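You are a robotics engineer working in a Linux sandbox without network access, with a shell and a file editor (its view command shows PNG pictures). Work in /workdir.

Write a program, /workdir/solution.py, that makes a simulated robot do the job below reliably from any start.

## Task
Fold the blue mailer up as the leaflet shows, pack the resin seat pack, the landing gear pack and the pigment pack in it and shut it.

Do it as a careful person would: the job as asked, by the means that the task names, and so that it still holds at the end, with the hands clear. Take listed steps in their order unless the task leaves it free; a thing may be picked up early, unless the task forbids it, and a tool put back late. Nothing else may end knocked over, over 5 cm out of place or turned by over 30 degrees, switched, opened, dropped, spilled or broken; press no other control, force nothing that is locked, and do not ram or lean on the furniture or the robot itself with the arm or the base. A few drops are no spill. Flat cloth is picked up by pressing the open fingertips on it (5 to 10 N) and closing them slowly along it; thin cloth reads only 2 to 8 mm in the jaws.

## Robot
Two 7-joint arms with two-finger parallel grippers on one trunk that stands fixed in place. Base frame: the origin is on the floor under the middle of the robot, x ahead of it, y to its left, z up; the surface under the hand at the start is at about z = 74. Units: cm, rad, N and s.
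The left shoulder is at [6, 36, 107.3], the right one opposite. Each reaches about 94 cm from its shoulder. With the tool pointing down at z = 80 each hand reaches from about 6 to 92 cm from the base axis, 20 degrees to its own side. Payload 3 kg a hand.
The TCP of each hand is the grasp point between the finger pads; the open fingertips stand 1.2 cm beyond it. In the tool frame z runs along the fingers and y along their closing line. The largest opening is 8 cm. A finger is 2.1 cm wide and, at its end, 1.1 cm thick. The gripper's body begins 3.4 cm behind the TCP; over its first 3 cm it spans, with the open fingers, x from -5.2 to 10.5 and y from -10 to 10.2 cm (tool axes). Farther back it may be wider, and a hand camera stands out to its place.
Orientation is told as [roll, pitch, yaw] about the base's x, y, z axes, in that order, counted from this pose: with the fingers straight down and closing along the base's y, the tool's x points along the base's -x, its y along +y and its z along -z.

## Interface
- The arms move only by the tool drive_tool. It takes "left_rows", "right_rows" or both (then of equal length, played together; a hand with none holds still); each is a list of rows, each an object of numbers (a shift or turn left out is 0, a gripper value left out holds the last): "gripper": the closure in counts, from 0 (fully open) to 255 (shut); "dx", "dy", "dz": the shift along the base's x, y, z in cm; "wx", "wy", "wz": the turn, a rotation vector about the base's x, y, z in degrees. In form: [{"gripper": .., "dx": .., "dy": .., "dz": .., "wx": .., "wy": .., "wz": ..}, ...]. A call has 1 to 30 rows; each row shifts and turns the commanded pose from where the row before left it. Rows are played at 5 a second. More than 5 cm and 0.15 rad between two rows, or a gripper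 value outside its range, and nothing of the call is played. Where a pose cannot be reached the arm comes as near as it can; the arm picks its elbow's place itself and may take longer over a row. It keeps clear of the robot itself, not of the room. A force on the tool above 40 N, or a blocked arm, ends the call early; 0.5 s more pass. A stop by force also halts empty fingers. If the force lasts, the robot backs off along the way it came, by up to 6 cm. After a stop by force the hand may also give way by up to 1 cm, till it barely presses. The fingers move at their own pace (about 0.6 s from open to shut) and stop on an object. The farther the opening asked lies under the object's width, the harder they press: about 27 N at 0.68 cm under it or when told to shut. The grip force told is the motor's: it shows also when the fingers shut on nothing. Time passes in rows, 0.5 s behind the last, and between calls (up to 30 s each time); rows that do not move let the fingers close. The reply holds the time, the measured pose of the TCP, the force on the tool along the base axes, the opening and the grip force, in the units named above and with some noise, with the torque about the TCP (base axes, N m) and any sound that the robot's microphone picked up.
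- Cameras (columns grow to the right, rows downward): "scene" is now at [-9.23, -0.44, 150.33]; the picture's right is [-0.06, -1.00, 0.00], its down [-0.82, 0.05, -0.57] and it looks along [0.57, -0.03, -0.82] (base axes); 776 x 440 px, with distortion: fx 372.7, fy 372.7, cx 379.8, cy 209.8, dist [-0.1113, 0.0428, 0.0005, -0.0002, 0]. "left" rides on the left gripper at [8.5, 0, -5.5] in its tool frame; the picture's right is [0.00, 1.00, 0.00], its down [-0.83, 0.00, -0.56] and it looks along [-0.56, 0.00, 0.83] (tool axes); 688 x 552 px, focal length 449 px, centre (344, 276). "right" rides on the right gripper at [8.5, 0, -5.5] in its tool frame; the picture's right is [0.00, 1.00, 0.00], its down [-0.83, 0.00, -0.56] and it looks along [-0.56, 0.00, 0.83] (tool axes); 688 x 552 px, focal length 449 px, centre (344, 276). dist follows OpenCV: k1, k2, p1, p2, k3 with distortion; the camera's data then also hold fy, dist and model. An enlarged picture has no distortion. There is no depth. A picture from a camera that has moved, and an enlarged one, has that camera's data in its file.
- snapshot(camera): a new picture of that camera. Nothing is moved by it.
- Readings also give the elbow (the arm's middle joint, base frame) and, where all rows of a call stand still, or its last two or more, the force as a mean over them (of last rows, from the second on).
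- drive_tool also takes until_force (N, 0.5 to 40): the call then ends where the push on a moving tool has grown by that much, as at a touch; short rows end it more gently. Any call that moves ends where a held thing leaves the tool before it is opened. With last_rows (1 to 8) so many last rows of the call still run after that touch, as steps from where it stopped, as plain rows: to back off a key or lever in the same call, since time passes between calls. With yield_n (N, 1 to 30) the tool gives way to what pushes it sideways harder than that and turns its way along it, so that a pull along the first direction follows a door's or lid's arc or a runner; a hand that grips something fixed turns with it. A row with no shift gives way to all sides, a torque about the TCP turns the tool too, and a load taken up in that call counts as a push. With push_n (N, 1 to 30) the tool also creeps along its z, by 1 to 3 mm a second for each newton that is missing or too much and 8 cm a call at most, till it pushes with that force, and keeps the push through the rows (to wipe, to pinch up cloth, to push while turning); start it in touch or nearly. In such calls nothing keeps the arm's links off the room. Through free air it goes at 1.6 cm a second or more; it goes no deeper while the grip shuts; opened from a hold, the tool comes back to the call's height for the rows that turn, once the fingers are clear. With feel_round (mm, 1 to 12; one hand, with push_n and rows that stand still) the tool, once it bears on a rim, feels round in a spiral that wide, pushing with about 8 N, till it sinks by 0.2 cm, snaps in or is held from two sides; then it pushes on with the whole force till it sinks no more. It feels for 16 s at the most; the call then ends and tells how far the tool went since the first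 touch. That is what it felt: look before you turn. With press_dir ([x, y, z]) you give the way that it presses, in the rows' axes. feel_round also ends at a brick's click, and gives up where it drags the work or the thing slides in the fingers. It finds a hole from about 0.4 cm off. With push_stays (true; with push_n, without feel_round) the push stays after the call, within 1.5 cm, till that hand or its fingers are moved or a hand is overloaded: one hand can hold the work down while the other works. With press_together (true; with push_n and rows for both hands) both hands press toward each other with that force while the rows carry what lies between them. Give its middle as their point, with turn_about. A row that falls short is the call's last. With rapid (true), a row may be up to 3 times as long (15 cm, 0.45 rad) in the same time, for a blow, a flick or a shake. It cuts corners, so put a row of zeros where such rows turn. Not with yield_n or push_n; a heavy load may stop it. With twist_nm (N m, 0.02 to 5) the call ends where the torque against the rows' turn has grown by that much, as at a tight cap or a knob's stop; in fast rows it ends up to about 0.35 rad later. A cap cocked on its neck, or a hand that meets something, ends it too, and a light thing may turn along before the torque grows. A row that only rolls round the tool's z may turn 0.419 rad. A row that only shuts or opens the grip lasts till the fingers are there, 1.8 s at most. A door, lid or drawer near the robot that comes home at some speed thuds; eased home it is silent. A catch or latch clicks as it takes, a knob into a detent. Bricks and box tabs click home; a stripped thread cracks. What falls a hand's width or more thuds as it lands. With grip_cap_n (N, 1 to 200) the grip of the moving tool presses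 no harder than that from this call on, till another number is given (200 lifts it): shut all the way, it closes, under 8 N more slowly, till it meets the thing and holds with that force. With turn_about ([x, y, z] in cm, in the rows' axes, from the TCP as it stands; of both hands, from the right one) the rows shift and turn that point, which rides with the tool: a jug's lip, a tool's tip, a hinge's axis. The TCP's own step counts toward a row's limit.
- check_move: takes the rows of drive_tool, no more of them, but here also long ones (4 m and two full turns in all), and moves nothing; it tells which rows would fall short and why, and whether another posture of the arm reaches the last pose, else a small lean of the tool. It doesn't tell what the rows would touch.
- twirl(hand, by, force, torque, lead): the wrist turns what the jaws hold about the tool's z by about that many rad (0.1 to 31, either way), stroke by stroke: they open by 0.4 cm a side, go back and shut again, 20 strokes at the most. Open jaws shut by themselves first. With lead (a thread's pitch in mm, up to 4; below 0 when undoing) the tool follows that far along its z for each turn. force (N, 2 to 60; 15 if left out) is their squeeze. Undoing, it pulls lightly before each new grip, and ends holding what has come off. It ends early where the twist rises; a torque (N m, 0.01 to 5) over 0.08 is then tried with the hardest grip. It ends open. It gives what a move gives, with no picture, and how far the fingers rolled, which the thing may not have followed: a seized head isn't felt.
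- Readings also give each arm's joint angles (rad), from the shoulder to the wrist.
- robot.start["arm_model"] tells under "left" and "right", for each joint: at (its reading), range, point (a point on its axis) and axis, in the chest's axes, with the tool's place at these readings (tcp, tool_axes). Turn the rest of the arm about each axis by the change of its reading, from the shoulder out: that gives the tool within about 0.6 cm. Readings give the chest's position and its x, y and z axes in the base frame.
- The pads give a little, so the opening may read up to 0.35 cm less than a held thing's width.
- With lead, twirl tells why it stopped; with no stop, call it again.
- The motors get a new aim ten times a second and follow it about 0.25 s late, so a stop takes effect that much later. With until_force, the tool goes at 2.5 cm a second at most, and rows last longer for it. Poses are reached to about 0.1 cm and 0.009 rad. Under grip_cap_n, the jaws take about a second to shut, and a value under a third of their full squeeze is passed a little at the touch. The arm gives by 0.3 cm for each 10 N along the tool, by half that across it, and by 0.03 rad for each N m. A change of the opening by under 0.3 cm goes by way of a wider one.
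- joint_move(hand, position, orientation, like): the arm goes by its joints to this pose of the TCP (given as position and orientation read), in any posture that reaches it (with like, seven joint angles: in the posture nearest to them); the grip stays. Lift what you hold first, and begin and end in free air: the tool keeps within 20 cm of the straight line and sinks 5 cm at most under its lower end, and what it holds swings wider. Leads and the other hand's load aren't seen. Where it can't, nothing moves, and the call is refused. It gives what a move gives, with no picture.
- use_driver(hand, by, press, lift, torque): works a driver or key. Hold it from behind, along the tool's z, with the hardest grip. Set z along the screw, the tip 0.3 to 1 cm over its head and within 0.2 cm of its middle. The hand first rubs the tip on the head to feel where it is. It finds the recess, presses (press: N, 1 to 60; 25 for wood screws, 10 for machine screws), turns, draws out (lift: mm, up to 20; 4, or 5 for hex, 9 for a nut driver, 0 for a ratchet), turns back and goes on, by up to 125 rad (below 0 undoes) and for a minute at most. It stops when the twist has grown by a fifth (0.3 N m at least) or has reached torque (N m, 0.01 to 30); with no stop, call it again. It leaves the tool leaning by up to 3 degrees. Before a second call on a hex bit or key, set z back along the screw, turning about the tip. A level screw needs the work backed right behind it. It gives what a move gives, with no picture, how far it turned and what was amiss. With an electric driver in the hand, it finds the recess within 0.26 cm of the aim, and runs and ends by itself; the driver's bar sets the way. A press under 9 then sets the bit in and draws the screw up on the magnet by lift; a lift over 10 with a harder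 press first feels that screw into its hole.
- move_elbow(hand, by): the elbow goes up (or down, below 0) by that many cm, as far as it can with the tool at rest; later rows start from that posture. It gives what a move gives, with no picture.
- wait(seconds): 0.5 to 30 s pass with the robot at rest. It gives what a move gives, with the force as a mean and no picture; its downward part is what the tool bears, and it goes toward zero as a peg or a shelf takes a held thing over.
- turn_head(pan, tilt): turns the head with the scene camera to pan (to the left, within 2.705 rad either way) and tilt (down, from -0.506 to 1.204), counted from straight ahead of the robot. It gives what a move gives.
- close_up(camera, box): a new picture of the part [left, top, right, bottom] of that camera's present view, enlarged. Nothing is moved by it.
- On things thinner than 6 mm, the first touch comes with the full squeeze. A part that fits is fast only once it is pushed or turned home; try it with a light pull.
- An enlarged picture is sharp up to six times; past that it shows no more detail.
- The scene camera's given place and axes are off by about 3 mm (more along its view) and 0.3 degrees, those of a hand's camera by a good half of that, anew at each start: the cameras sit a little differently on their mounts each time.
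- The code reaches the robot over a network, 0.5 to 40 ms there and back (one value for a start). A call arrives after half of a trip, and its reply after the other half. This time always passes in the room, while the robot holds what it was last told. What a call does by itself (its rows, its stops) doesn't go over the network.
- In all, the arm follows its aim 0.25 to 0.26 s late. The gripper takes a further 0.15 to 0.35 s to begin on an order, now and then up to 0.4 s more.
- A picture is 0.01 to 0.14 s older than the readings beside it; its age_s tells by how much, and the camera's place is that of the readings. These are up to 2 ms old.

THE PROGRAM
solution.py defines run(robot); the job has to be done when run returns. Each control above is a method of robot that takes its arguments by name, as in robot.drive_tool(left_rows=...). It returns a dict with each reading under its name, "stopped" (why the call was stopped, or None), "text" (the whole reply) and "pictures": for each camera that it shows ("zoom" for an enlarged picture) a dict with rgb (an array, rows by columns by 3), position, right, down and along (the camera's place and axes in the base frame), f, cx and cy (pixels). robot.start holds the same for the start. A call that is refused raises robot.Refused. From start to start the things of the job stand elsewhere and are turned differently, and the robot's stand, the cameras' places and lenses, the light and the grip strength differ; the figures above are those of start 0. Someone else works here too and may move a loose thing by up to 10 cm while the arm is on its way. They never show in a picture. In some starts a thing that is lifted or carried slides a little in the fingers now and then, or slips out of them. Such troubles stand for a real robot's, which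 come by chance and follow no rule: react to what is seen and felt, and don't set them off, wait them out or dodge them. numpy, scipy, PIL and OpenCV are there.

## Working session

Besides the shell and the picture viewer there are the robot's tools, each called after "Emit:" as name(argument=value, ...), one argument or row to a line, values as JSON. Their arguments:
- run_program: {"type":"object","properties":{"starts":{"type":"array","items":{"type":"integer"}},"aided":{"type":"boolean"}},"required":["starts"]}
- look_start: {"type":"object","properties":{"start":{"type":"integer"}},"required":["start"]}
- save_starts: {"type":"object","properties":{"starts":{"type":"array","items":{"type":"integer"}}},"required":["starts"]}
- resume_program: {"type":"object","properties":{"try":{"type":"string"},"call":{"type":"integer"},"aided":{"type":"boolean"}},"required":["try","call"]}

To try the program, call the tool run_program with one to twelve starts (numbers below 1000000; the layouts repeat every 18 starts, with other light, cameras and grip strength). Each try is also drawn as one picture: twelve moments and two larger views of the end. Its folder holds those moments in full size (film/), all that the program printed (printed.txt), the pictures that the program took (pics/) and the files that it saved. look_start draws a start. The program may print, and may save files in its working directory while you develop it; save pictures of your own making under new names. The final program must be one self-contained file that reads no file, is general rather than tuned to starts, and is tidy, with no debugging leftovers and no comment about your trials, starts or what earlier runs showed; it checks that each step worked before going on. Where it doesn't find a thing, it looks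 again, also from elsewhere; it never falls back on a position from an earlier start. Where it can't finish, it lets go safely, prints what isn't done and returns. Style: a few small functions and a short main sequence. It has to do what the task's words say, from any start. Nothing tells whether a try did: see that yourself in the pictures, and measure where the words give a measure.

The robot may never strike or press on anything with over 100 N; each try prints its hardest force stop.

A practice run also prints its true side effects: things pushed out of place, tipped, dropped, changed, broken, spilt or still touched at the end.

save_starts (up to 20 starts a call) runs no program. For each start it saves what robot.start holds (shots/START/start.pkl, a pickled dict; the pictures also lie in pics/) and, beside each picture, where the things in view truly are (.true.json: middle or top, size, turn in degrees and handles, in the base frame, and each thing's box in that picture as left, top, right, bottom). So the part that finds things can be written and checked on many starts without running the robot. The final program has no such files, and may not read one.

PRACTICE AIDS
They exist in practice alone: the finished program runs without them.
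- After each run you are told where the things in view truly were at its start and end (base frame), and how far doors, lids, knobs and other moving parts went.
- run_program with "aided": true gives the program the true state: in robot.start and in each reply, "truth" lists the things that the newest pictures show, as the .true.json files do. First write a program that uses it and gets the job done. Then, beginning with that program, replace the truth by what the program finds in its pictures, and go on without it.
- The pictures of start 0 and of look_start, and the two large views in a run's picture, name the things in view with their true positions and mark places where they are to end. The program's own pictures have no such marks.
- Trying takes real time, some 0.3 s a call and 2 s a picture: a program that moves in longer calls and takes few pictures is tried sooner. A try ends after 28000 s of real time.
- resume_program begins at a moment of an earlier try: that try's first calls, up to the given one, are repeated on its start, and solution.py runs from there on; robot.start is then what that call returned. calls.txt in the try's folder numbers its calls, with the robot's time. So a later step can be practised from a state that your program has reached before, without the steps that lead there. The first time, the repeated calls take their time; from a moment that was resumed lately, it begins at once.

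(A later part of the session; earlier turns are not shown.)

```bash
cd /workdir; cat dev/fold.py; sed -n '/^def tuck_lid/,/^def press_lid/p' old/v111.py; sed -n '/^def shut/,/^def recover/p' old/v111.py
```

```text
# ---------------------------------------------------------------- folding

def span(first, last, step=10):
    return np.linspace(first, last, 2 + int(abs(last - first) / step))


def wall_grip(box, hand, angle, y=5.7, z=3.8, lean=35):
    """The grip on the front wall, which stands at that angle; the hand leans out of the other's way."""
    pose = box.mirrored(hand).pose((-BACK, y, z), (0, lean), -90)
    return box.pitched(pose, angle - 90, -BACK, MID)


def take_front(arms, hand, grip):
    arms.fly(hand, backed(grip, 14), grip, opening=4)
    arms.pinch(hand, "the front wall", 0.15, 0.5, grip_cap_n=200)


def hold_front(arms, box, hand, *grip):
    take_front(arms, hand, wall_grip(box, hand, *grip))
    arms.bear(hand, 15)


def let_go(arms, hand, opening=4):
    arms.grip(hand, opening, touch=True)
    arms.go(hand, backed(arms.aim[hand], 12))


def fold_front_wall(arms, box, first):
    """While the left hand holds the base down, lift the wall from the angle `first` and press it well past upright."""
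    def under(angle):
        reach, depth = np.interp(angle, [55, 60, 150], [5.8, 4.7, 4.4]), np.interp(angle, [0, 25, 55, 60], [2.0, 1.7, 1.2, 0])
        x, z = polar(angle, reach, MID)
        lean = np.interp(angle, [15, 55, 90, 130, 160], [-30, -35, -35, -30, -25]), np.interp(angle, [50, 130], [-11, -24])
        y = np.interp(angle, [30, 95, 135], [-4.5, -6, -7.8])
        return box.pose((-BACK - x, y, MID + z), lean, 90, tip=(0, 4, 1.2 - depth))

    arms.fly("right", backed(under(first), 4), opening=8, height=9)
    arms.go("right", under(first), step=1)
    arms.fly("left", box.pose((0.5, 5, 1.0), (22, 11), 6), opening=0, height=16)
    arms.bear("left", 29)
    arms.go("left", arms.aim["left"] - [0.3, 0, 0, 0, 0, 0], still=2); show(arms, 'held')
    arms.go("right", *map(under, span(first, 148, 5)), step=1)
    press_on(arms, "right", map(under, range(152, 166, 4)), 10); show(arms, 'front over')
    arms.go("right", *map(under, span(148, 60)), step=1); show(arms, 'front back')
    arms.go("left", arms.aim["left"] + [1, 1, 1.5, 0, 0, 0], arms.aim["left"] + [3, 12, 4, 0, 0, 0])


def fold_front_ear(arms, box, hand):
    def behind(angle):
        y, x = polar(angle, 3.3, 1.2)
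        pose = box.mirrored(hand).pose((x - BACK, 9.45 + y, 2.6), (0, 22), -90, tip=(0, 3.05, 1.2))
        return box.pitched(pose, -6, -BACK, MID)

    arms.fly(hand, behind(-45), opening=5, height=8)
    arms.go(hand, *map(behind, span(-45, 150, 15)), step=1.2); show(arms, 'ear150')
    arms.go(hand, wall_grip(box, hand, 84, 6.8, 2.6, 22), step=1)
    arms.pinch(hand, "the front ear", 0.48, 1.0, grip_cap_n=200)
    arms.wait(4); show(arms, 'ear pinched')
    let_go(arms, hand, 5)


def raise_lid(arms, box, edge):
    """Rock the blank over the table's edge, slip a finger under the flap and lift."""
    def under(angle, y=6.8):
        x, z = polar(angle, 17.6)
        return box.pose((BACK + x, y, MID + z), (9, 37), 66, tip=(0.9, 0, 1.2))

    arms.fly("right", box.pose((-6.1, -3, 0.9), yaw=90), opening=6.6)
    arms.bear("right", 26)
    held = arms.aim["right"]
    arms.fly("left", under(8, 11), opening=0); show(arms, 'held')
    arms.go("right", box.pitched(raised(held, 0.65), -14, edge - box.place[0], 0), step=1); show(arms, 'rocked')
    arms.go("left", under(8), step=1.5); show(arms, 'under')
    arms.go("right", held, step=1); show(arms, 'down')
    arms.go("left", *map(under, span(8, 90)), step=2); arms.wait(6); show(arms, 'lid up')
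    arms.go("left", *map(under, span(90, 33)), under(33, 14), step=2); show(arms, 'lid rest')
    arms.rise("left", 24)
    arms.rise("right", 6)


def press_on(arms, hand, path, seconds):
    """Follow the poses till the card pushes back hard, and stay till the crease has set."""
    for pose in path:
        arms.go(hand, pose, step=0.4, still=3, touch=True); log(arms.force(hand))
        if np.linalg.norm(arms.force(hand)) > 12:
            break
    arms.wait(seconds)


def hold_side(arms, box, hand):
    arms.fly(hand, box.mirrored(hand).pose((0, 19.3, 1.6), (0, 18), -90), opening=6.4, height=10)
    arms.bear(hand, 28)


def fold_back_wall(arms, box):
    def behind(angle, reach=19.0):
        reach, depth = (20.85, 2) if angle < 80 else (reach, 0)
        x, z = polar(angle, reach, MID)
        return box.pose((BACK + x, 0, MID + z), (np.interp(angle, [60, 120], [0, 22]), 6), tip=(0.9, 0, 1.2 - depth))

    arms.fly("left", behind(35) + [2, 0, 0, 0, 0, 0], opening=0, height=22); show(arms, 'behind')
    arms.go("left", *map(behind, span(35, 132)), step=2); show(arms, 'back132')
    arms.go("left", behind(132, 4.8), step=2); show(arms, 'slid')
    press_on(arms, "left", [behind(angle, 4.8) for angle in range(138, 164, 4)], 15); show(arms, 'pressed')
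    arms.go("left", *[behind(angle, 4.8) for angle in span(135, 112)], behind(112, 19), *map(behind, span(112, 70)), step=1.5); show(arms, 'back rest')
    arms.rise("left", 24)
    arms.go("left", box.pose((9, 26, 23)))


def back_ear_pose(box, hand, angle, opening):
    """The outer finger behind the ear; the hand swings round the lid's wing as the ear turns."""
    keys = [-15, 20, 50, 80, 100, 125, 170]
    y, x = polar(angle, np.interp(angle, [-15, 100, 140], [4.2, 3.9, 3.6]), np.interp(angle, [-15, 20, 170], [2.5, 1.3, 1.0]))
    lean = np.interp(angle, [-15, 80], [-1, -12]), np.interp(angle, keys, [61, 58, 55, 51, 36, 22, 15])
    yaw = np.interp(angle, keys, [-52, -46, -40, -34, -15, -3, 0])
    give = np.interp(angle, [110, 170], [0, 1.6 if hand == "left" else 0.2])
    point = BACK - x + give, 9.45 + y, np.interp(angle, [80, 140], [3.7, 3.1])
    return box.mirrored(hand).pose(point, lean, yaw, tip=(0, opening / 2 + 0.55, 1.2))


def fold_back_ear(arms, box, hand):
    angles = span(-15, 170, 15)
    openings = np.interp(angles, [110, 170], [8, 1])
    path = [back_ear_pose(box, hand, *step) for step in zip(angles, openings)]
    aside = path[0] + [0.5, 6 * SIDE[hand], 2.5, 0, 0, 0]
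    arms.fly(hand, raised(aside, 4), opening=8)
    arms.go(hand, aside, path[0], step=1.2); show(arms, 'be start')
    arms.go(hand, *path[1:], step=1.2, opening=openings); show(arms, 'be170')
    arms.wait(8)
    arms.go(hand, *path[-2:5:-1], step=1.5, opening=openings[:5:-1])
    arms.go(hand, path[6] + [-1, 7 * SIDE[hand], 3, 0, 0, 0]); show(arms, 'be out')


def stand_lid(arms, box, hand):
    """Push the lid from behind till the back wall stands upright."""
    def behind(angle, y=6.8):
        x, z = polar(angle, 18, 1.25)
        return box.mirrored(hand).pose((BACK + x, y, MID + z), (0, 40), 70)

    arms.fly(hand, behind(52, 16), opening=0, height=22)
    arms.go(hand, *map(behind, span(52, 96)), step=2.5); show(arms, 'lid pushed')
    arms.go(hand, behind(80), behind(80, 16), step=2); show(arms, 'lid stands')


def raise_side(arms, box, hand):
    side, holder = box.mirrored(hand), OTHER[hand]

    def under(angle):
        reach, depth = (12.0, 1.6) if angle < 46 else (10.4, 0)
        y, z = polar(angle, reach, MID)
        return side.pose((-2.8, END + y, MID + z), (0, 44), 90, tip=(0.9, 0, 1.2 - depth))

    held = arms.aim[holder]
    eased = raised(held, 0.5)
    arms.fly(hand, under(14) + [0, 4.5 * SIDE[hand], 0, 0, 0, 0], height=6, opening=0)
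    arms.go(holder, eased, side.turned(eased, (8, 0, 0), (0, -22 if hand == "left" else -12, 0)), step=1.5); show(arms, 'lifted')
    arms.go(hand, under(14), step=1.5)
    arms.go(holder, eased, held, step=0.8); show(arms, 'down')
    arms.go(hand, *map(under, span(14, 87)), step=1.2); show(arms, 'side87')
    arms.go(hand, straddle(side, 10.3, 10.2, 0, 20, 1.1), step=1.5); show(arms, 'turned')


def straddle(side, y, z, opening, lean, back=0):
    return side.pose((-0.9, y, z), (0, lean), tip=(0, -opening / 2 - back, 1.2))


def roll_side(arms, box, hand):
    side = box.mirrored(hand)
    over = [straddle(side, 9.7 + y, 6.15 + z, 4.4, 18, 1.1) for y, z in (polar(angle, 4.1) for angle in (110, 135, 160))]
    down = [straddle(side, y, z, 4.4, lean) for y, z, lean in ((6.5, 6.2, 15), (6.5, 4.5, 6), (6.5, 3, 0), (6.6, 1.8, 0))]
    arms.go(hand, straddle(side, 10.3, 10.2, 4.4, 20, 1.1), step=0.5, opening=(0, 4.4), touch=True)
    arms.go(hand, *over, *down, step=0.7); show(arms, 'rolled')
    arms.go(hand, side.pose((-0.9, 9.45, 1.6)), step=0.2, opening=(4.4, 2.2), touch=True, grip_cap_n=200)
    clicks = arms.clicks
    for opening, newtons in ((2.2, 8), (0.7, 22), (0.92, 30), (1.6, 5), (0.45, 12), (0.92, 30)) * 2:
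        if arms.clicks == clicks:       # the palm bears on the wall while the fingers sweep the tab over its slot
            arms.grip(hand, opening, still=3, touch=True)
            arms.bear(hand, newtons); show(arms, 'borne')
    let_go(arms, hand, 3); show(arms, 'shut')
def tuck_lid(arms, box):
    """Take the corner of lid and flap between the fingertips, and steer the flap in behind the front wall."""
    def corner(angle, opening=4.4):
        keys = [-7, 15, 40, 58, 66, 76, 82, 90]
        x, z = polar(90 + angle, LID - np.interp(angle, keys, [3.4, 3.6, 4.1, 4.6, 4.6, 4.2, 3.6, 3.6]), MID)
        point = BACK + np.interp(angle, [-7, 5], [0.7, 0]) + x, 0, LID_HINGE + z
        lean = np.interp(angle, keys, [31, 12, -3, -9, -14, -5, 4, 6])
        return box.pose(point, (lean, 0), -90, tip=(0, opening / 2, 1.2))

    arms.fly("left", raised(backed(corner(-TILT), 4), 2.2), opening=4.4, height=24)
    arms.go("left", *map(corner, span(-TILT, 87, 4)), step=0.5, grip_cap_n=8)
    arms.bear("left", 10)
    arms.go("left", raised(arms.aim["left"], 4), step=0.5)


def press_lid(arms, box):
def shut(arms, eyes):
    box = eyes.find(SHELL, 84)
    tuck_lid(arms, box)
    press_lid(arms, box)
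    eyes.find(SHELL)
    check(eyes.sees_shut(), "the lid did not stay shut")
    arms.clear()


def recover(arms):
```

```bash
cd /workdir; ls runs | tail -8; for r in runs/112* runs/113* runs/114*; do echo == $r; cat $r/log.txt | cut -c1-190 | head -40; done; cat /tmp/l.sh; cat dev/b.sh
```

```text
111_start119
111_start120
111_start121
111_start122
111_start123
112_start122
113_start122
114_start122
== runs/112_start122
0 STEP shut the lid [[0.463, 0.158, 0.057, -0.266, -0.008, 0.184], [48.26, 29.72, -7.88], 39.4, [162, 85, 597, 333]]
1 find 0 [48.19 29.82 -7.65] 0.86 ('err', array([ 0.09, -0.08, -0.65]))
2 before | B=83 F=90 Lt=83 Lw=92 Rw=93 flap=66 | [48.1, 29.9, 74.1] -97.0 0 FL [ 1.  0. -0.] FR [-0.  1. -0.] w 2.99 5.04 e56
4 over corner | B=83 Lt=83 Lw=92 Ri=99 Rt=80 Rw=93 flap=66 | [48.1, 29.9, 74.1] -97.0 0 FL [-0.  1.  0.] FR [-1.  0. -1.] w 4.39 5.04 e53
6 a -3 | B=83 F=90 Lt=83 Lw=92 Ri=99 Rt=80 Rw=93 flap=115 lid=4 | [48.1, 29.9, 74.1] -97.0 0 FL [ 0. -0.  3.] FR [0. 1. 0.] w 4.43 5.04 e55
8 a 5 | B=89 F=90 Lt=83 Lw=92 Ri=99 Rt=80 Rw=93 flap=119 lid=4 | [47.7, 30.0, 74.1] -97.0 0 FL [-1.  0.  2.] FR [-0. -0. -0.] w 4.42 5.04 e57
10 a 13 | B=90 F=90 Lt=83 Lw=92 Ri=99 Rt=80 Rw=93 flap=120 lid=7 | [47.6, 30.0, 74.1] -97.0 0 FL [0. 1. 3.] FR [-1.  0. -0.] w 4.45 5.04 e58
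12 a 20 | B=91 F=90 Lt=83 Lw=92 Ri=99 Rt=80 Rw=93 flap=122 lid=11 | [47.6, 30.0, 74.1] -97.0 0 FL [2. 0. 5.] FR [0. 1. 0.] w 4.48 5.04 e59
14 a 28 | B=91 F=90 Lt=83 Lw=92 Ri=99 Rt=80 Rw=93 flap=122 lid=18 | [47.6, 30.0, 74.1] -97.0 0 FL [ 2. -2.  6.] FR [ 1.  0. -1.] w 4.49 5.04 e60
16 a 36 | B=91 F=90 Lt=83 Lw=92 Ri=99 Rt=80 Rw=93 flap=124 lid=25 | [47.6, 30.0, 74.1] -97.0 0 FL [ 2. -1.  6.] FR [ 1. -0.  0.] w 4.54 5.04 e61
18 a 44 | B=91 F=90 Lt=83 Lw=92 Ri=99 Rt=80 Rw=93 flap=125 lid=33 | [47.6, 30.0, 74.1] -97.0 0 FL [ 0. -1.  8.] FR [-1.  0. -0.] w 4.53 5.04 e61
20 a 52 | B=91 F=90 Lt=83 Lw=92 Ri=99 Rt=80 Rw=93 flap=125 lid=41 | [47.6, 30.0, 74.1] -97.0 0 FL [-0. -0.  6.] FR [ 1.  1. -0.] w 4.53 5.04 e61
21 stopped in row 2 (left hand): the held thing left the tool; the commanded pose is now the  [-0.5  0.8  2.8] [-0.1  0.   0.6]
24 a 60 | B=91 F=90 Lt=83 Lw=92 Ri=99 Rt=80 Rw=93 flap=128 lid=51 | [47.5, 30.0, 74.1] -98.0 0 FL [-1. -1.  6.] FR [ 1.  1. -1.] w 4.46 5.04 e61
26 a 67 | B=91 F=90 Lt=83 Lw=92 Ri=99 Rt=80 Rw=93 flap=128 lid=59 | [47.5, 30.1, 74.1] -98.0 0 FL [-1. -1.  7.] FR [-1.  1. -0.] w 4.52 5.04 e61
28 a 75 | B=91 F=90 Lt=83 Lw=92 Ri=99 Rt=80 Rw=93 flap=122 lid=64 | [47.4, 30.1, 74.1] -98.0 0 FL [-2.  0. 15.] FR [-0.  0.  0.] w 4.71 5.04 e61
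30 a 83 | B=91 F=90 Lt=83 Lw=92 Ri=99 Rt=80 Rw=93 flap=102 lid=75 | [47.2, 30.1, 74.2] -98.0 0 FL [-3.  1. 12.] FR [ 1.  0. -0.] w 5.14 5.04 e60
32 a 87 | B=91 F=90 Lt=83 Lw=92 Ri=99 Rt=80 Rw=93 flap=99 lid=79 | [47.2, 30.1, 74.2] -98.0 0 FL [-4.  1. 14.] FR [-0.  0. -0.] w 5.18 5.04 e60
== runs/113_start122
0 time: 780.8
left_position: [47.28, 29.77, 86.05]
left_orientation: [0.159, -0.002, -1.705]
left_force: [0.2, 1.1, 6.7]
left_ft_torque: [0.02, -0.11, -0.01]
left_width: 4.7
left_gripper_force: 4.3
left_joint angles: [-1.517, 0.902, 1.463, 2.635, -1.445, 0.85, -0.616]
left_elbow: [15.49, 60.82, 126.12]
right_position: [45.99, -29.96, 106.03]
right_orientation: [0.002, -0.004, -0.003]
right_force: [-0.8, 0.9, -0.5]
right_ft_torque: [-0.01, -0.05, 0.05]
right_width: 5.04
right_gripper_force: 0.0
right_joint angles: [0.082, -0.426, 0.063, 2.539, 0.033, 1.025, 0.126]
right_elbow: [0.76, -35.97, 139.49]
left joints allow a turn about the tool's z of: [2.967, -3.491]
chest position: [-0.01, -0.0, 107.29]
chest axes: [[1.0, -0.0001, 0.0003], [0.0001, 1.0, 0.0], [-0.0003, 0.0, 1.0]]
head pan, tilt: [0.082, 0.867]
stops so far: 1, the hardest at 42 N
stopped in row 10 (left hand): the force on the 
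1 now | B=91 F=90 Lbe=90 Li=96 Lt=83 Lw=92 Ro=90 Rt=80 Rw=93 flap=120 lid=7 | [45.4, 30.2, 74.1] -98.0 0 FL [0. 1. 7.] FR [-1.  1. -0.] w 4.70 5.04 e60
2 now | B=91 F=90 Li=96 Lo=90 Lt=83 Lw=92 Ri=99 Ro=90 Rt=80 Rw=93 flap=120 lid=7 | [45.4, 30.2, 74.1] -98.0 0 FL [0. 1. 7.] FR [-1.  1. -0.] w 4.70 5.04 e60
3 38 [ 47.7   29.8   85.77  -1.78   0.25 -97.88] [ 47.28  29.77  86.05  -9.01   1.33 -97.68]
5 side | B=91 F=90 Li=96 Lt=83 Lw=92 Ri=99 Ro=90 Rt=80 Rw=93 flap=120 lid=7 | [45.4, 30.2, 74.1] -98.0 0 FL [0. 1. 7.] FR [ 0.  0. -0.] w 4.70 5.04 e60
== runs/114_start122
0 STEP shut the lid [[0.463, 0.158, 0.057, -0.266, -0.008, 0.184], [48.26, 29.72, -7.88], 39.4, [162, 85, 597, 333]]
1 find 0 [48.19 29.82 -7.66] 0.89 ('err', array([ 0.09, -0.08, -0.66]))
1 card? (6, -5, 14) [-2.16 -2.14]
3 over corner | B=83 Lt=83 Lw=92 Ri=99 Rt=80 Rw=93 flap=66 | [48.1, 29.9, 74.1] -97.0 0 FL [-0.  1.  0.] FR [-1.  0. -1.] w 4.39 5.04 e53
4 in place? [-0.17  0.51  0.18] 0.8378378378378378
6 lid 8 | B=89 F=90 Lt=83 Lw=92 Ri=99 Rt=80 Rw=93 flap=118 lid=5 | [47.7, 30.0, 74.1] -97.0 0 FL [ 0. -1.  1.] FR [-1.  0. -0.] w 4.43 5.04 e57
8 palm | B=89 F=90 Lt=83 Lw=92 Ri=99 Rt=80 Rw=93 flap=113 lid=4 | [47.7, 30.0, 74.1] -98.0 0 FL [1. 0. 2.] FR [-0. -1. -1.] w 5.46 5.04 e59
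12 borne -0.32 | B=89 F=90 Lt=83 Lw=92 Ri=99 Rt=80 Rw=93 flap=114 lid=4 | [47.7, 30.0, 74.2] -98.0 0 FL [-1. -0.  8.] FR [ 0. -0. -1.] w 5.40 5.04 e59
14 turned | B=90 F=90 Lt=83 Lw=92 Ri=99 Rt=80 Rw=93 flap=114 lid=12 | [47.7, 29.9, 74.1] -98.0 0 FL [-1.  0.  9.] FR [-0.  0.  0.] w 5.46 5.04 e60
16 borne -0.90 | B=90 F=90 Lt=83 Lw=92 Ri=99 Rt=80 Rw=93 flap=114 lid=12 | [47.7, 29.9, 74.1] -98.0 0 FL [-1. -0.  9.] FR [-0.  0.  0.] w 5.46 5.04 e60
18 turned | B=91 F=90 Lt=83 Lw=92 Ri=99 Rt=80 Rw=93 flap=114 lid=19 | [47.8, 29.9, 74.1] -98.0 0 FL [-2.  0. 13.] FR [-0. -1.  0.] w 5.46 5.04 e61
21 borne -1.55 | B=91 F=90 Lt=83 Lw=92 Ri=99 Rt=80 Rw=93 flap=113 lid=19 | [47.8, 29.9, 74.1] -98.0 0 FL [-2.  0. 11.] FR [-0. -0.  0.] w 5.44 5.04 e61
23 turned | B=91 F=90 Lt=83 Lw=92 Ri=99 Rt=80 Rw=93 flap=112 lid=28 | [47.9, 29.9, 74.1] -98.0 0 FL [-3. -1. 11.] FR [ 0. -0. -1.] w 5.50 5.04 e61
25 notch | B=91 F=90 Lt=83 Lw=92 Ri=99 Rt=80 Rw=93 flap=110 lid=16 | [47.1, 30.1, 74.1] -98.0 0 FL [ 2. -1. 10.] FR [0. 0. 0.] w 5.58 5.04 e60
26 stopped in row 16 (left hand): the force on the tool passed its limit at 49 N (the reading [-2.2  0.8  3.9] [ 0.5 -0.2 -1.5]
26 TROUBLE a move was stopped: stopped in row 16 (left hand): the force on the tool passed its limit at 49 N (the readings are from after the stop); the commanded pose is now the measured on
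27 trouble | B=91 F=90 Lt=83 Lw=92 Ri=99 Rt=80 Rw=93 flap=88 lid=38 | [47.2, 30.1, 74.1] -98.0 0 FL [-2.  1.  4.] FR [ 0. -0. -2.] w 7.75 5.04 e60
33 find 0 [47.15 30.01 -8.38] 0.86 ('err', array([ 0.15, -0.09, -0.38]))
33 card? (6, -5, 14) [3.28 3.35]
49 TROUBLE the left hand found nothing to bear on
50 trouble | B=91 F=90 Lt=83 Lw=92 Ri=99 Rt=80 Rw=93 flap=70 lid=76 | [50.9, 21.6, 74.1] -109.0 0 FL [-0. -0.  2.] FR [ 1.  0. -0.] w 0.03 6.59 e59
56 find 0 [  91.42   -3.9  -264.36] 0.16 ('err', array([ 39.92, -25.3 , -64.36]))
56 find 12 [ 51.58  21.38 -20.26] 0.71 ('err', array([ 0.08, -0.02, -0.26]))
56 card? (6, -5, 14) [5.63 5.6 ]
72 TROUBLE the left hand found nothing to bear on
73 trouble | B=91 F=90 Lt=83 Ri=99 Rt=80 Rw=93 flap=68 lid=77 | [55.4, 15.0, 74.1] -117.0 0 FL [0. 0. 1.] FR [ 1. -0.  0.] w 0.02 7.98 e55
79 find 0 [  83.92  -20.02 -310.99] 0.24 ('err', array([ 28.02, -34.72,  77.01]))
79 find 12 [ 55.99  14.65 -28.19] 0.74 ('err', array([ 0.09, -0.05, -0.19]))
79 card? (6, -5, 14) [5.67 5.72]
95 TROUBLE the left hand found nothing to bear on
96 trouble | B=91 F=90 Rt=80 Rw=93 flap=72 lid=76 | [59.5, 8.9, 74.1] -122.0 0 FL [-1.  0.  1.] FR [-0.  0. -1.] w 0.01 7.98 e50
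#!/bin/bash
cd /workdir; for d in $(ls -d runs/*|tail -${1:-1}); do echo "== $d"; cat $d/log.txt | sed 's/Lt=8. //;s/Rt=8. //;s/, 74\.[12]\]/]/;s/\. /,/g;s/  */ /g;s/\.\]/]/g;s/-0\([],]\)/0\1/g;s/, /,/g;s/\[ /[/g;s/array//;s/\(STEP [a-z ]*\)\[.*/\1/;s/[LR][bf]e=\(89\|90\) //g;s/[LR]o=90 //g;s/F[LR] \[-\?[01],-\?[01],-\?[01]\] //g' | cut -c1-170; done
#!/bin/bash
# build with overrides: b.sh "python lines"
cd /workdir; cat dev/core.py dev/see.py dev/fold.py dev/lid.py dev/main.py dev/dbg.py > solution.py; echo "$1" >> solution.py; python3 -m py_compile solution.py
```

```bash
cd /workdir; cat > /tmp/v.py <<'EOF'
import numpy as np
from scipy.optimize import brentq
BACK,MID,L,H=5.15,.15,9.9,5.95
def pol(d,al,ac=0):
    c,s=np.cos(np.radians(d)),np.sin(np.radians(d)); return np.array([al*c+ac*s,al*s-ac*c])
def model(a,dr,lean,w,dx,Ml=None,T=.22,off=0):
    r=np.array([BACK+off,H])+pol(90+a,L-dr,MID)
    f=r-w*np.array([np.cos(np.radians(lean)),-np.sin(np.radians(lean))])
    h=np.array([BACK-dx,H])
    n=lambda a:np.array([np.cos(np.radians(a)),np.sin(np.radians(a))]); u=lambda a:np.array([-np.sin(np.radians(a)),np.cos(np.radians(a))])
    A=brentq(lambda A:(r-h)@n(A)-T,-40,120); c=h+L*u(A); d_r=L-(r-h)@u(A)
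    P=brentq(lambda P:(f-c)@n(A+P)-T,40,178); d_f=(f-c)@u(A+P)
    depth=(c-r)@u(-lean)
    Ml=min(1.9*max(A,0),34); mu=.33; Nf=15/d_f; p=np.radians(P)
    Nr=(Ml-Nf*(L*np.cos(p)+d_f+mu*L*np.sin(p)))/(L-d_r)
    F=-Nr*n(A)-mu*Nr*u(A)-Nf*n(A+P)+mu*Nf*u(A+P)
    return 'a %3d lid %5.1f flap %5.1f dr %.1f df %.1f depth %.1f Nr %.1f Fx %.1f Fz %.1f mu %.2f'%(a,A,P,d_r,d_f,depth,Nr,-F[0],-F[1],F[0]/(F[1]-1))
def path(keys,dr,lean,w,dx,As=(5,13,20,28,36,44,52,60,67)):
    for a in As: print(model(a,*(np.interp(a,keys,v) for v in (dr,lean,w)),dx))
if __name__=='__main__':
  for dx in (.7,1.3):
    print('nominal',dx); path([-7,15,40,58,66,76],[3.4,3.6,4.1,4.6,4.6,4.2],[31,12,-3,-9,-14,-5],[4.45]*6,dx)
  for dx in (0,.7,1.3):
    print('narrow',dx); path([0,15,40,58,66,76],[2.1,2.4,3.3,4.6,4.6,4.2],[25,15,-2,-9,-14,-5],[3,3.05,3.6,4.45,4.45,4.45],dx)
EOF
python3 /tmp/v.py
```

```text
nominal 0.7
a   5 lid  -0.7 flap 119.6 dr 3.5 df 4.4 depth 3.2 Nr -1.3 Fx -1.9 Fz 3.1 mu -0.47
a  13 lid   7.3 flap 120.8 dr 3.7 df 4.4 depth 3.4 Nr 1.1 Fx -0.2 Fz 3.8 mu -0.04
a  20 lid  14.4 flap 121.6 dr 3.9 df 4.4 depth 3.5 Nr 3.4 Fx 1.4 Fz 5.1 mu 0.22
a  28 lid  22.5 flap 122.6 dr 4.1 df 4.3 depth 3.6 Nr 4.9 Fx 1.7 Fz 6.3 mu 0.23
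a  36 lid  30.8 flap 123.7 dr 4.4 df 4.2 depth 3.7 Nr 5.2 Fx 0.9 Fz 6.8 mu 0.12
a  44 lid  39.2 flap 124.8 dr 4.7 df 4.0 depth 3.7 Nr 5.7 Fx -0.0 Fz 7.3 mu -0.00
a  52 lid  47.8 flap 126.4 dr 5.0 df 3.7 depth 3.6 Nr 6.5 Fx -1.1 Fz 7.9 mu -0.12
a  60 lid  56.6 flap 128.2 dr 5.2 df 3.5 depth 3.4 Nr 7.3 Fx -2.4 Fz 8.5 mu -0.26
a  67 lid  64.5 flap 127.9 dr 5.2 df 3.1 depth 3.1 Nr 7.7 Fx -4.1 Fz 8.5 mu -0.43
nominal 1.3
a   5 lid  -6.0 flap 122.5 dr 3.5 df 4.7 depth 3.3 Nr -1.1 Fx -1.6 Fz 3.1 mu -0.38
a  13 lid   1.8 flap 124.4 dr 3.7 df 4.8 depth 3.5 Nr -0.4 Fx -1.4 Fz 3.0 mu -0.35
a  20 lid   8.7 flap 125.9 dr 4.0 df 4.8 depth 3.7 Nr 1.9 Fx 0.4 Fz 3.9 mu 0.07
a  28 lid  16.8 flap 127.4 dr 4.3 df 4.8 depth 4.0 Nr 5.0 Fx 2.3 Fz 5.7 mu 0.35
a  36 lid  25.2 flap 128.8 dr 4.6 df 4.7 depth 4.1 Nr 5.8 Fx 2.1 Fz 6.5 mu 0.27
a  44 lid  33.8 flap 130.3 dr 5.0 df 4.6 depth 4.2 Nr 6.5 Fx 1.4 Fz 7.3 mu 0.16
a  52 lid  42.7 flap 132.1 dr 5.4 df 4.4 depth 4.2 Nr 7.4 Fx 0.5 Fz 8.2 mu 0.05
a  60 lid  52.1 flap 134.0 dr 5.7 df 4.1 depth 4.1 Nr 8.4 Fx -0.8 Fz 9.1 mu -0.08
a  67 lid  61.0 flap 134.5 dr 5.7 df 3.7 depth 3.7 Nr 9.0 Fx -2.5 Fz 9.6 mu -0.24
narrow 0
a   5 lid   5.5 flap 113.3 dr 2.2 df 2.6 depth 1.9 Nr 0.1 Fx -1.0 Fz 6.0 mu -0.14
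a  13 lid  13.5 flap 114.2 dr 2.4 df 2.6 depth 1.9 Nr 2.3 Fx -0.0 Fz 7.1 mu -0.00
a  20 lid  20.5 flap 115.0 dr 2.6 df 2.6 depth 2.1 Nr 3.6 Fx 0.1 Fz 7.7 mu 0.02
a  28 lid  28.6 flap 115.7 dr 2.9 df 2.7 depth 2.2 Nr 3.8 Fx -0.7 Fz 7.6 mu -0.08
a  36 lid  36.6 flap 116.3 dr 3.2 df 2.8 depth 2.4 Nr 4.0 Fx -1.6 Fz 7.5 mu -0.19
a  44 lid  44.6 flap 117.1 dr 3.6 df 2.8 depth 2.6 Nr 4.3 Fx -2.4 Fz 7.4 mu -0.28
a  52 lid  52.7 flap 118.0 dr 4.2 df 2.9 depth 2.7 Nr 4.9 Fx -3.1 Fz 7.4 mu -0.37
a  60 lid  60.8 flap 118.5 dr 4.6 df 2.9 depth 2.8 Nr 5.4 Fx -4.1 Fz 7.4 mu -0.49
a  67 lid  67.8 flap 116.6 dr 4.6 df 2.5 depth 2.5 Nr 5.2 Fx -5.7 Fz 7.0 mu -0.71
narrow 0.7
a   5 lid   0.3 flap 117.4 dr 2.2 df 2.8 depth 2.0 Nr -0.7 Fx -1.6 Fz 5.3 mu -0.26
a  13 lid   8.3 flap 119.8 dr 2.5 df 2.8 depth 2.2 Nr 1.6 Fx -0.4 Fz 6.0 mu -0.06
a  20 lid  15.3 flap 121.7 dr 2.8 df 2.9 depth 2.4 Nr 3.7 Fx 0.7 Fz 6.9 mu 0.08
a  28 lid  23.3 flap 123.5 dr 3.2 df 3.1 depth 2.6 Nr 4.8 Fx 0.6 Fz 7.4 mu 0.07
a  36 lid  31.5 flap 125.0 dr 3.5 df 3.2 depth 2.9 Nr 5.2 Fx -0.2 Fz 7.5 mu -0.02
a  44 lid  39.7 flap 126.2 dr 4.0 df 3.4 depth 3.1 Nr 5.7 Fx -0.8 Fz 7.6 mu -0.09
a  52 lid  48.0 flap 127.3 dr 4.7 df 3.5 depth 3.4 Nr 6.5 Fx -1.4 Fz 8.0 mu -0.16
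a  60 lid  56.6 flap 128.2 dr 5.2 df 3.5 depth 3.4 Nr 7.3 Fx -2.4 Fz 8.5 mu -0.26
a  67 lid  64.5 flap 127.9 dr 5.2 df 3.1 depth 3.1 Nr 7.7 Fx -4.1 Fz 8.5 mu -0.43
narrow 1.3
a   5 lid  -4.2 flap 119.9 dr 2.2 df 2.9 depth 2.0 Nr -0.6 Fx -1.3 Fz 5.2 mu -0.20
a  13 lid   3.6 flap 123.4 dr 2.5 df 3.0 depth 2.3 Nr 0.7 Fx -1.0 Fz 5.2 mu -0.15
a  20 lid  10.5 flap 126.1 dr 2.9 df 3.2 depth 2.6 Nr 2.9 Fx 0.3 Fz 5.8 mu 0.04
a  28 lid  18.5 flap 128.6 dr 3.4 df 3.4 depth 3.0 Nr 5.3 Fx 1.6 Fz 7.0 mu 0.20
a  36 lid  26.7 flap 130.5 dr 3.8 df 3.6 depth 3.3 Nr 5.8 Fx 1.0 Fz 7.2 mu 0.13
a  44 lid  34.9 flap 132.0 dr 4.4 df 3.9 depth 3.6 Nr 6.4 Fx 0.5 Fz 7.5 mu 0.06
a  52 lid  43.2 flap 133.0 dr 5.1 df 4.1 depth 4.0 Nr 7.3 Fx 0.1 Fz 8.2 mu 0.01
a  60 lid  52.1 flap 134.0 dr 5.7 df 4.1 depth 4.1 Nr 8.4 Fx -0.8 Fz 9.1 mu -0.08
a  67 lid  61.0 flap 134.5 dr 5.7 df 3.7 depth 3.7 Nr 9.0 Fx -2.5 Fz 9.6 mu -0.24
```

```bash
cd /workdir; cat > /tmp/v2.py <<'EOF'
import sys; sys.path.insert(0,'/tmp')
from v import *
As=(5,13,20,28,36,44,52,60)
for dx in (0.2,.7,1.3):
    print('lean',dx); path([-7,15,40,58,66,76],[3.4,4.1,4.4,4.6,4.6,4.2],[31,26,4,-9,-14,-5],[4.45]*6,dx,As)
for dx in (0.2,.7,1.3):
    print('3.6',dx); path([-7,15,40,58,66,76],[2.8,3.1,3.5,4.6,4.6,4.2],[31,19,-1,-9,-14,-5],[3.7,3.7,3.7,4.45,4.45,4.45],dx,As)
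EOF
python3 /tmp/v2.py
```

```text
lean 0.2
a   5 lid   3.8 flap 115.2 dr 3.8 df 3.8 depth 3.1 Nr -0.5 Fx -1.2 Fz 3.9 mu -0.25
a  13 lid  11.8 flap 115.5 dr 4.1 df 3.5 depth 3.1 Nr 2.2 Fx 0.6 Fz 5.4 mu 0.09
a  20 lid  18.8 flap 116.6 dr 4.2 df 3.4 depth 3.1 Nr 4.5 Fx 1.7 Fz 7.0 mu 0.21
a  28 lid  26.9 flap 117.9 dr 4.3 df 3.4 depth 3.1 Nr 4.8 Fx 0.8 Fz 7.3 mu 0.10
a  36 lid  35.0 flap 119.2 dr 4.5 df 3.4 depth 3.1 Nr 5.1 Fx -0.1 Fz 7.6 mu -0.02
a  44 lid  43.2 flap 120.2 dr 4.6 df 3.3 depth 3.1 Nr 5.4 Fx -1.2 Fz 7.7 mu -0.14
a  52 lid  51.4 flap 121.1 dr 4.7 df 3.2 depth 3.1 Nr 5.7 Fx -2.4 Fz 7.8 mu -0.27
a  60 lid  59.7 flap 121.7 dr 4.8 df 3.0 depth 2.9 Nr 6.1 Fx -3.7 Fz 7.8 mu -0.42
lean 0.7
a   5 lid  -0.9 flap 118.1 dr 3.8 df 4.1 depth 3.3 Nr -1.4 Fx -2.0 Fz 3.4 mu -0.46
a  13 lid   6.9 flap 119.1 dr 4.1 df 3.9 depth 3.3 Nr 1.0 Fx -0.3 Fz 4.3 mu -0.06
a  20 lid  13.9 flap 120.6 dr 4.3 df 3.8 depth 3.4 Nr 3.6 Fx 1.4 Fz 5.7 mu 0.21
a  28 lid  22.1 flap 122.5 dr 4.5 df 3.8 depth 3.5 Nr 5.4 Fx 1.9 Fz 7.0 mu 0.24
a  36 lid  30.5 flap 124.3 dr 4.7 df 3.8 depth 3.6 Nr 5.8 Fx 1.1 Fz 7.5 mu 0.13
a  44 lid  39.0 flap 125.8 dr 4.9 df 3.8 depth 3.6 Nr 6.3 Fx 0.1 Fz 7.9 mu 0.01
a  52 lid  47.7 flap 127.1 dr 5.1 df 3.6 depth 3.5 Nr 6.8 Fx -1.1 Fz 8.3 mu -0.12
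a  60 lid  56.6 flap 128.2 dr 5.2 df 3.5 depth 3.4 Nr 7.3 Fx -2.4 Fz 8.5 mu -0.26
lean 1.3
a   5 lid  -6.5 flap 120.8 dr 3.7 df 4.4 depth 3.4 Nr -1.2 Fx -1.6 Fz 3.3 mu -0.37
a  13 lid   0.9 flap 122.4 dr 4.2 df 4.3 depth 3.6 Nr -0.7 Fx -1.7 Fz 3.3 mu -0.40
a  20 lid   7.8 flap 124.5 dr 4.4 df 4.3 depth 3.8 Nr 1.8 Fx 0.2 Fz 4.2 mu 0.04
a  28 lid  16.0 flap 127.0 dr 4.7 df 4.4 depth 3.9 Nr 5.2 Fx 2.4 Fz 6.0 mu 0.35
a  36 lid  24.5 flap 129.2 dr 5.0 df 4.4 depth 4.1 Nr 6.4 Fx 2.4 Fz 7.1 mu 0.30
a  44 lid  33.3 flap 131.0 dr 5.2 df 4.4 depth 4.2 Nr 7.0 Fx 1.6 Fz 7.8 mu 0.18
a  52 lid  42.5 flap 132.6 dr 5.5 df 4.3 depth 4.2 Nr 7.7 Fx 0.6 Fz 8.5 mu 0.06
a  60 lid  52.1 flap 134.0 dr 5.7 df 4.1 depth 4.1 Nr 8.4 Fx -0.8 Fz 9.1 mu -0.08
3.6 0.2
a   5 lid   3.9 flap 115.7 dr 3.0 df 3.3 depth 2.5 Nr -0.2 Fx -1.1 Fz 4.7 mu -0.20
a  13 lid  11.9 flap 115.5 dr 3.1 df 3.1 depth 2.5 Nr 2.1 Fx 0.2 Fz 5.9 mu 0.03
a  20 lid  19.0 flap 116.5 dr 3.2 df 3.1 depth 2.6 Nr 4.0 Fx 1.0 Fz 7.1 mu 0.12
a  28 lid  27.1 flap 118.1 dr 3.4 df 3.0 depth 2.6 Nr 4.3 Fx 0.0 Fz 7.4 mu 0.01
a  36 lid  35.2 flap 119.8 dr 3.5 df 3.0 depth 2.7 Nr 4.6 Fx -0.9 Fz 7.5 mu -0.11
a  44 lid  43.3 flap 120.8 dr 3.9 df 3.0 depth 2.8 Nr 5.0 Fx -1.8 Fz 7.6 mu -0.21
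a  52 lid  51.4 flap 121.3 dr 4.4 df 3.1 depth 2.9 Nr 5.5 Fx -2.6 Fz 7.7 mu -0.30
a  60 lid  59.7 flap 121.7 dr 4.8 df 3.0 depth 2.9 Nr 6.1 Fx -3.7 Fz 7.8 mu -0.42
3.6 0.7
a   5 lid  -0.2 flap 118.4 dr 3.0 df 3.5 depth 2.6 Nr -1.0 Fx -1.8 Fz 4.2 mu -0.35
a  13 lid   7.8 flap 119.2 dr 3.2 df 3.4 depth 2.7 Nr 1.3 Fx -0.3 Fz 5.0 mu -0.05
a  20 lid  14.8 flap 120.9 dr 3.4 df 3.4 depth 2.8 Nr 3.6 Fx 1.0 Fz 6.2 mu 0.14
a  28 lid  23.0 flap 123.2 dr 3.6 df 3.4 depth 2.9 Nr 4.9 Fx 1.0 Fz 7.1 mu 0.12
a  36 lid  31.3 flap 125.4 dr 3.8 df 3.4 depth 3.1 Nr 5.4 Fx 0.1 Fz 7.4 mu 0.02
a  44 lid  39.6 flap 126.8 dr 4.2 df 3.4 depth 3.2 Nr 5.9 Fx -0.6 Fz 7.7 mu -0.07
a  52 lid  48.0 flap 127.5 dr 4.8 df 3.5 depth 3.4 Nr 6.6 Fx -1.4 Fz 8.1 mu -0.15
a  60 lid  56.6 flap 128.2 dr 5.2 df 3.5 depth 3.4 Nr 7.3 Fx -2.4 Fz 8.5 mu -0.26
3.6 1.3
a   5 lid  -5.2 flap 121.0 dr 2.9 df 3.7 depth 2.7 Nr -0.8 Fx -1.4 Fz 4.1 mu -0.28
a  13 lid   2.7 flap 122.7 dr 3.2 df 3.7 depth 2.9 Nr 0.1 Fx -1.2 Fz 4.2 mu -0.23
a  20 lid   9.6 flap 125.1 dr 3.5 df 3.7 depth 3.1 Nr 2.4 Fx 0.3 Fz 5.0 mu 0.06
a  28 lid  17.8 flap 128.0 dr 3.8 df 3.8 depth 3.3 Nr 5.4 Fx 2.0 Fz 6.7 mu 0.26
a  36 lid  26.3 flap 130.7 dr 4.1 df 3.8 depth 3.5 Nr 6.0 Fx 1.4 Fz 7.1 mu 0.17
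a  44 lid  34.7 flap 132.4 dr 4.5 df 3.9 depth 3.7 Nr 6.6 Fx 0.7 Fz 7.6 mu 0.09
a  52 lid  43.1 flap 133.2 dr 5.2 df 4.1 depth 4.0 Nr 7.4 Fx 0.2 Fz 8.3 mu 0.02
a  60 lid  52.1 flap 134.0 dr 5.7 df 4.1 depth 4.1 Nr 8.4 Fx -0.8 Fz 9.1 mu -0.08
```

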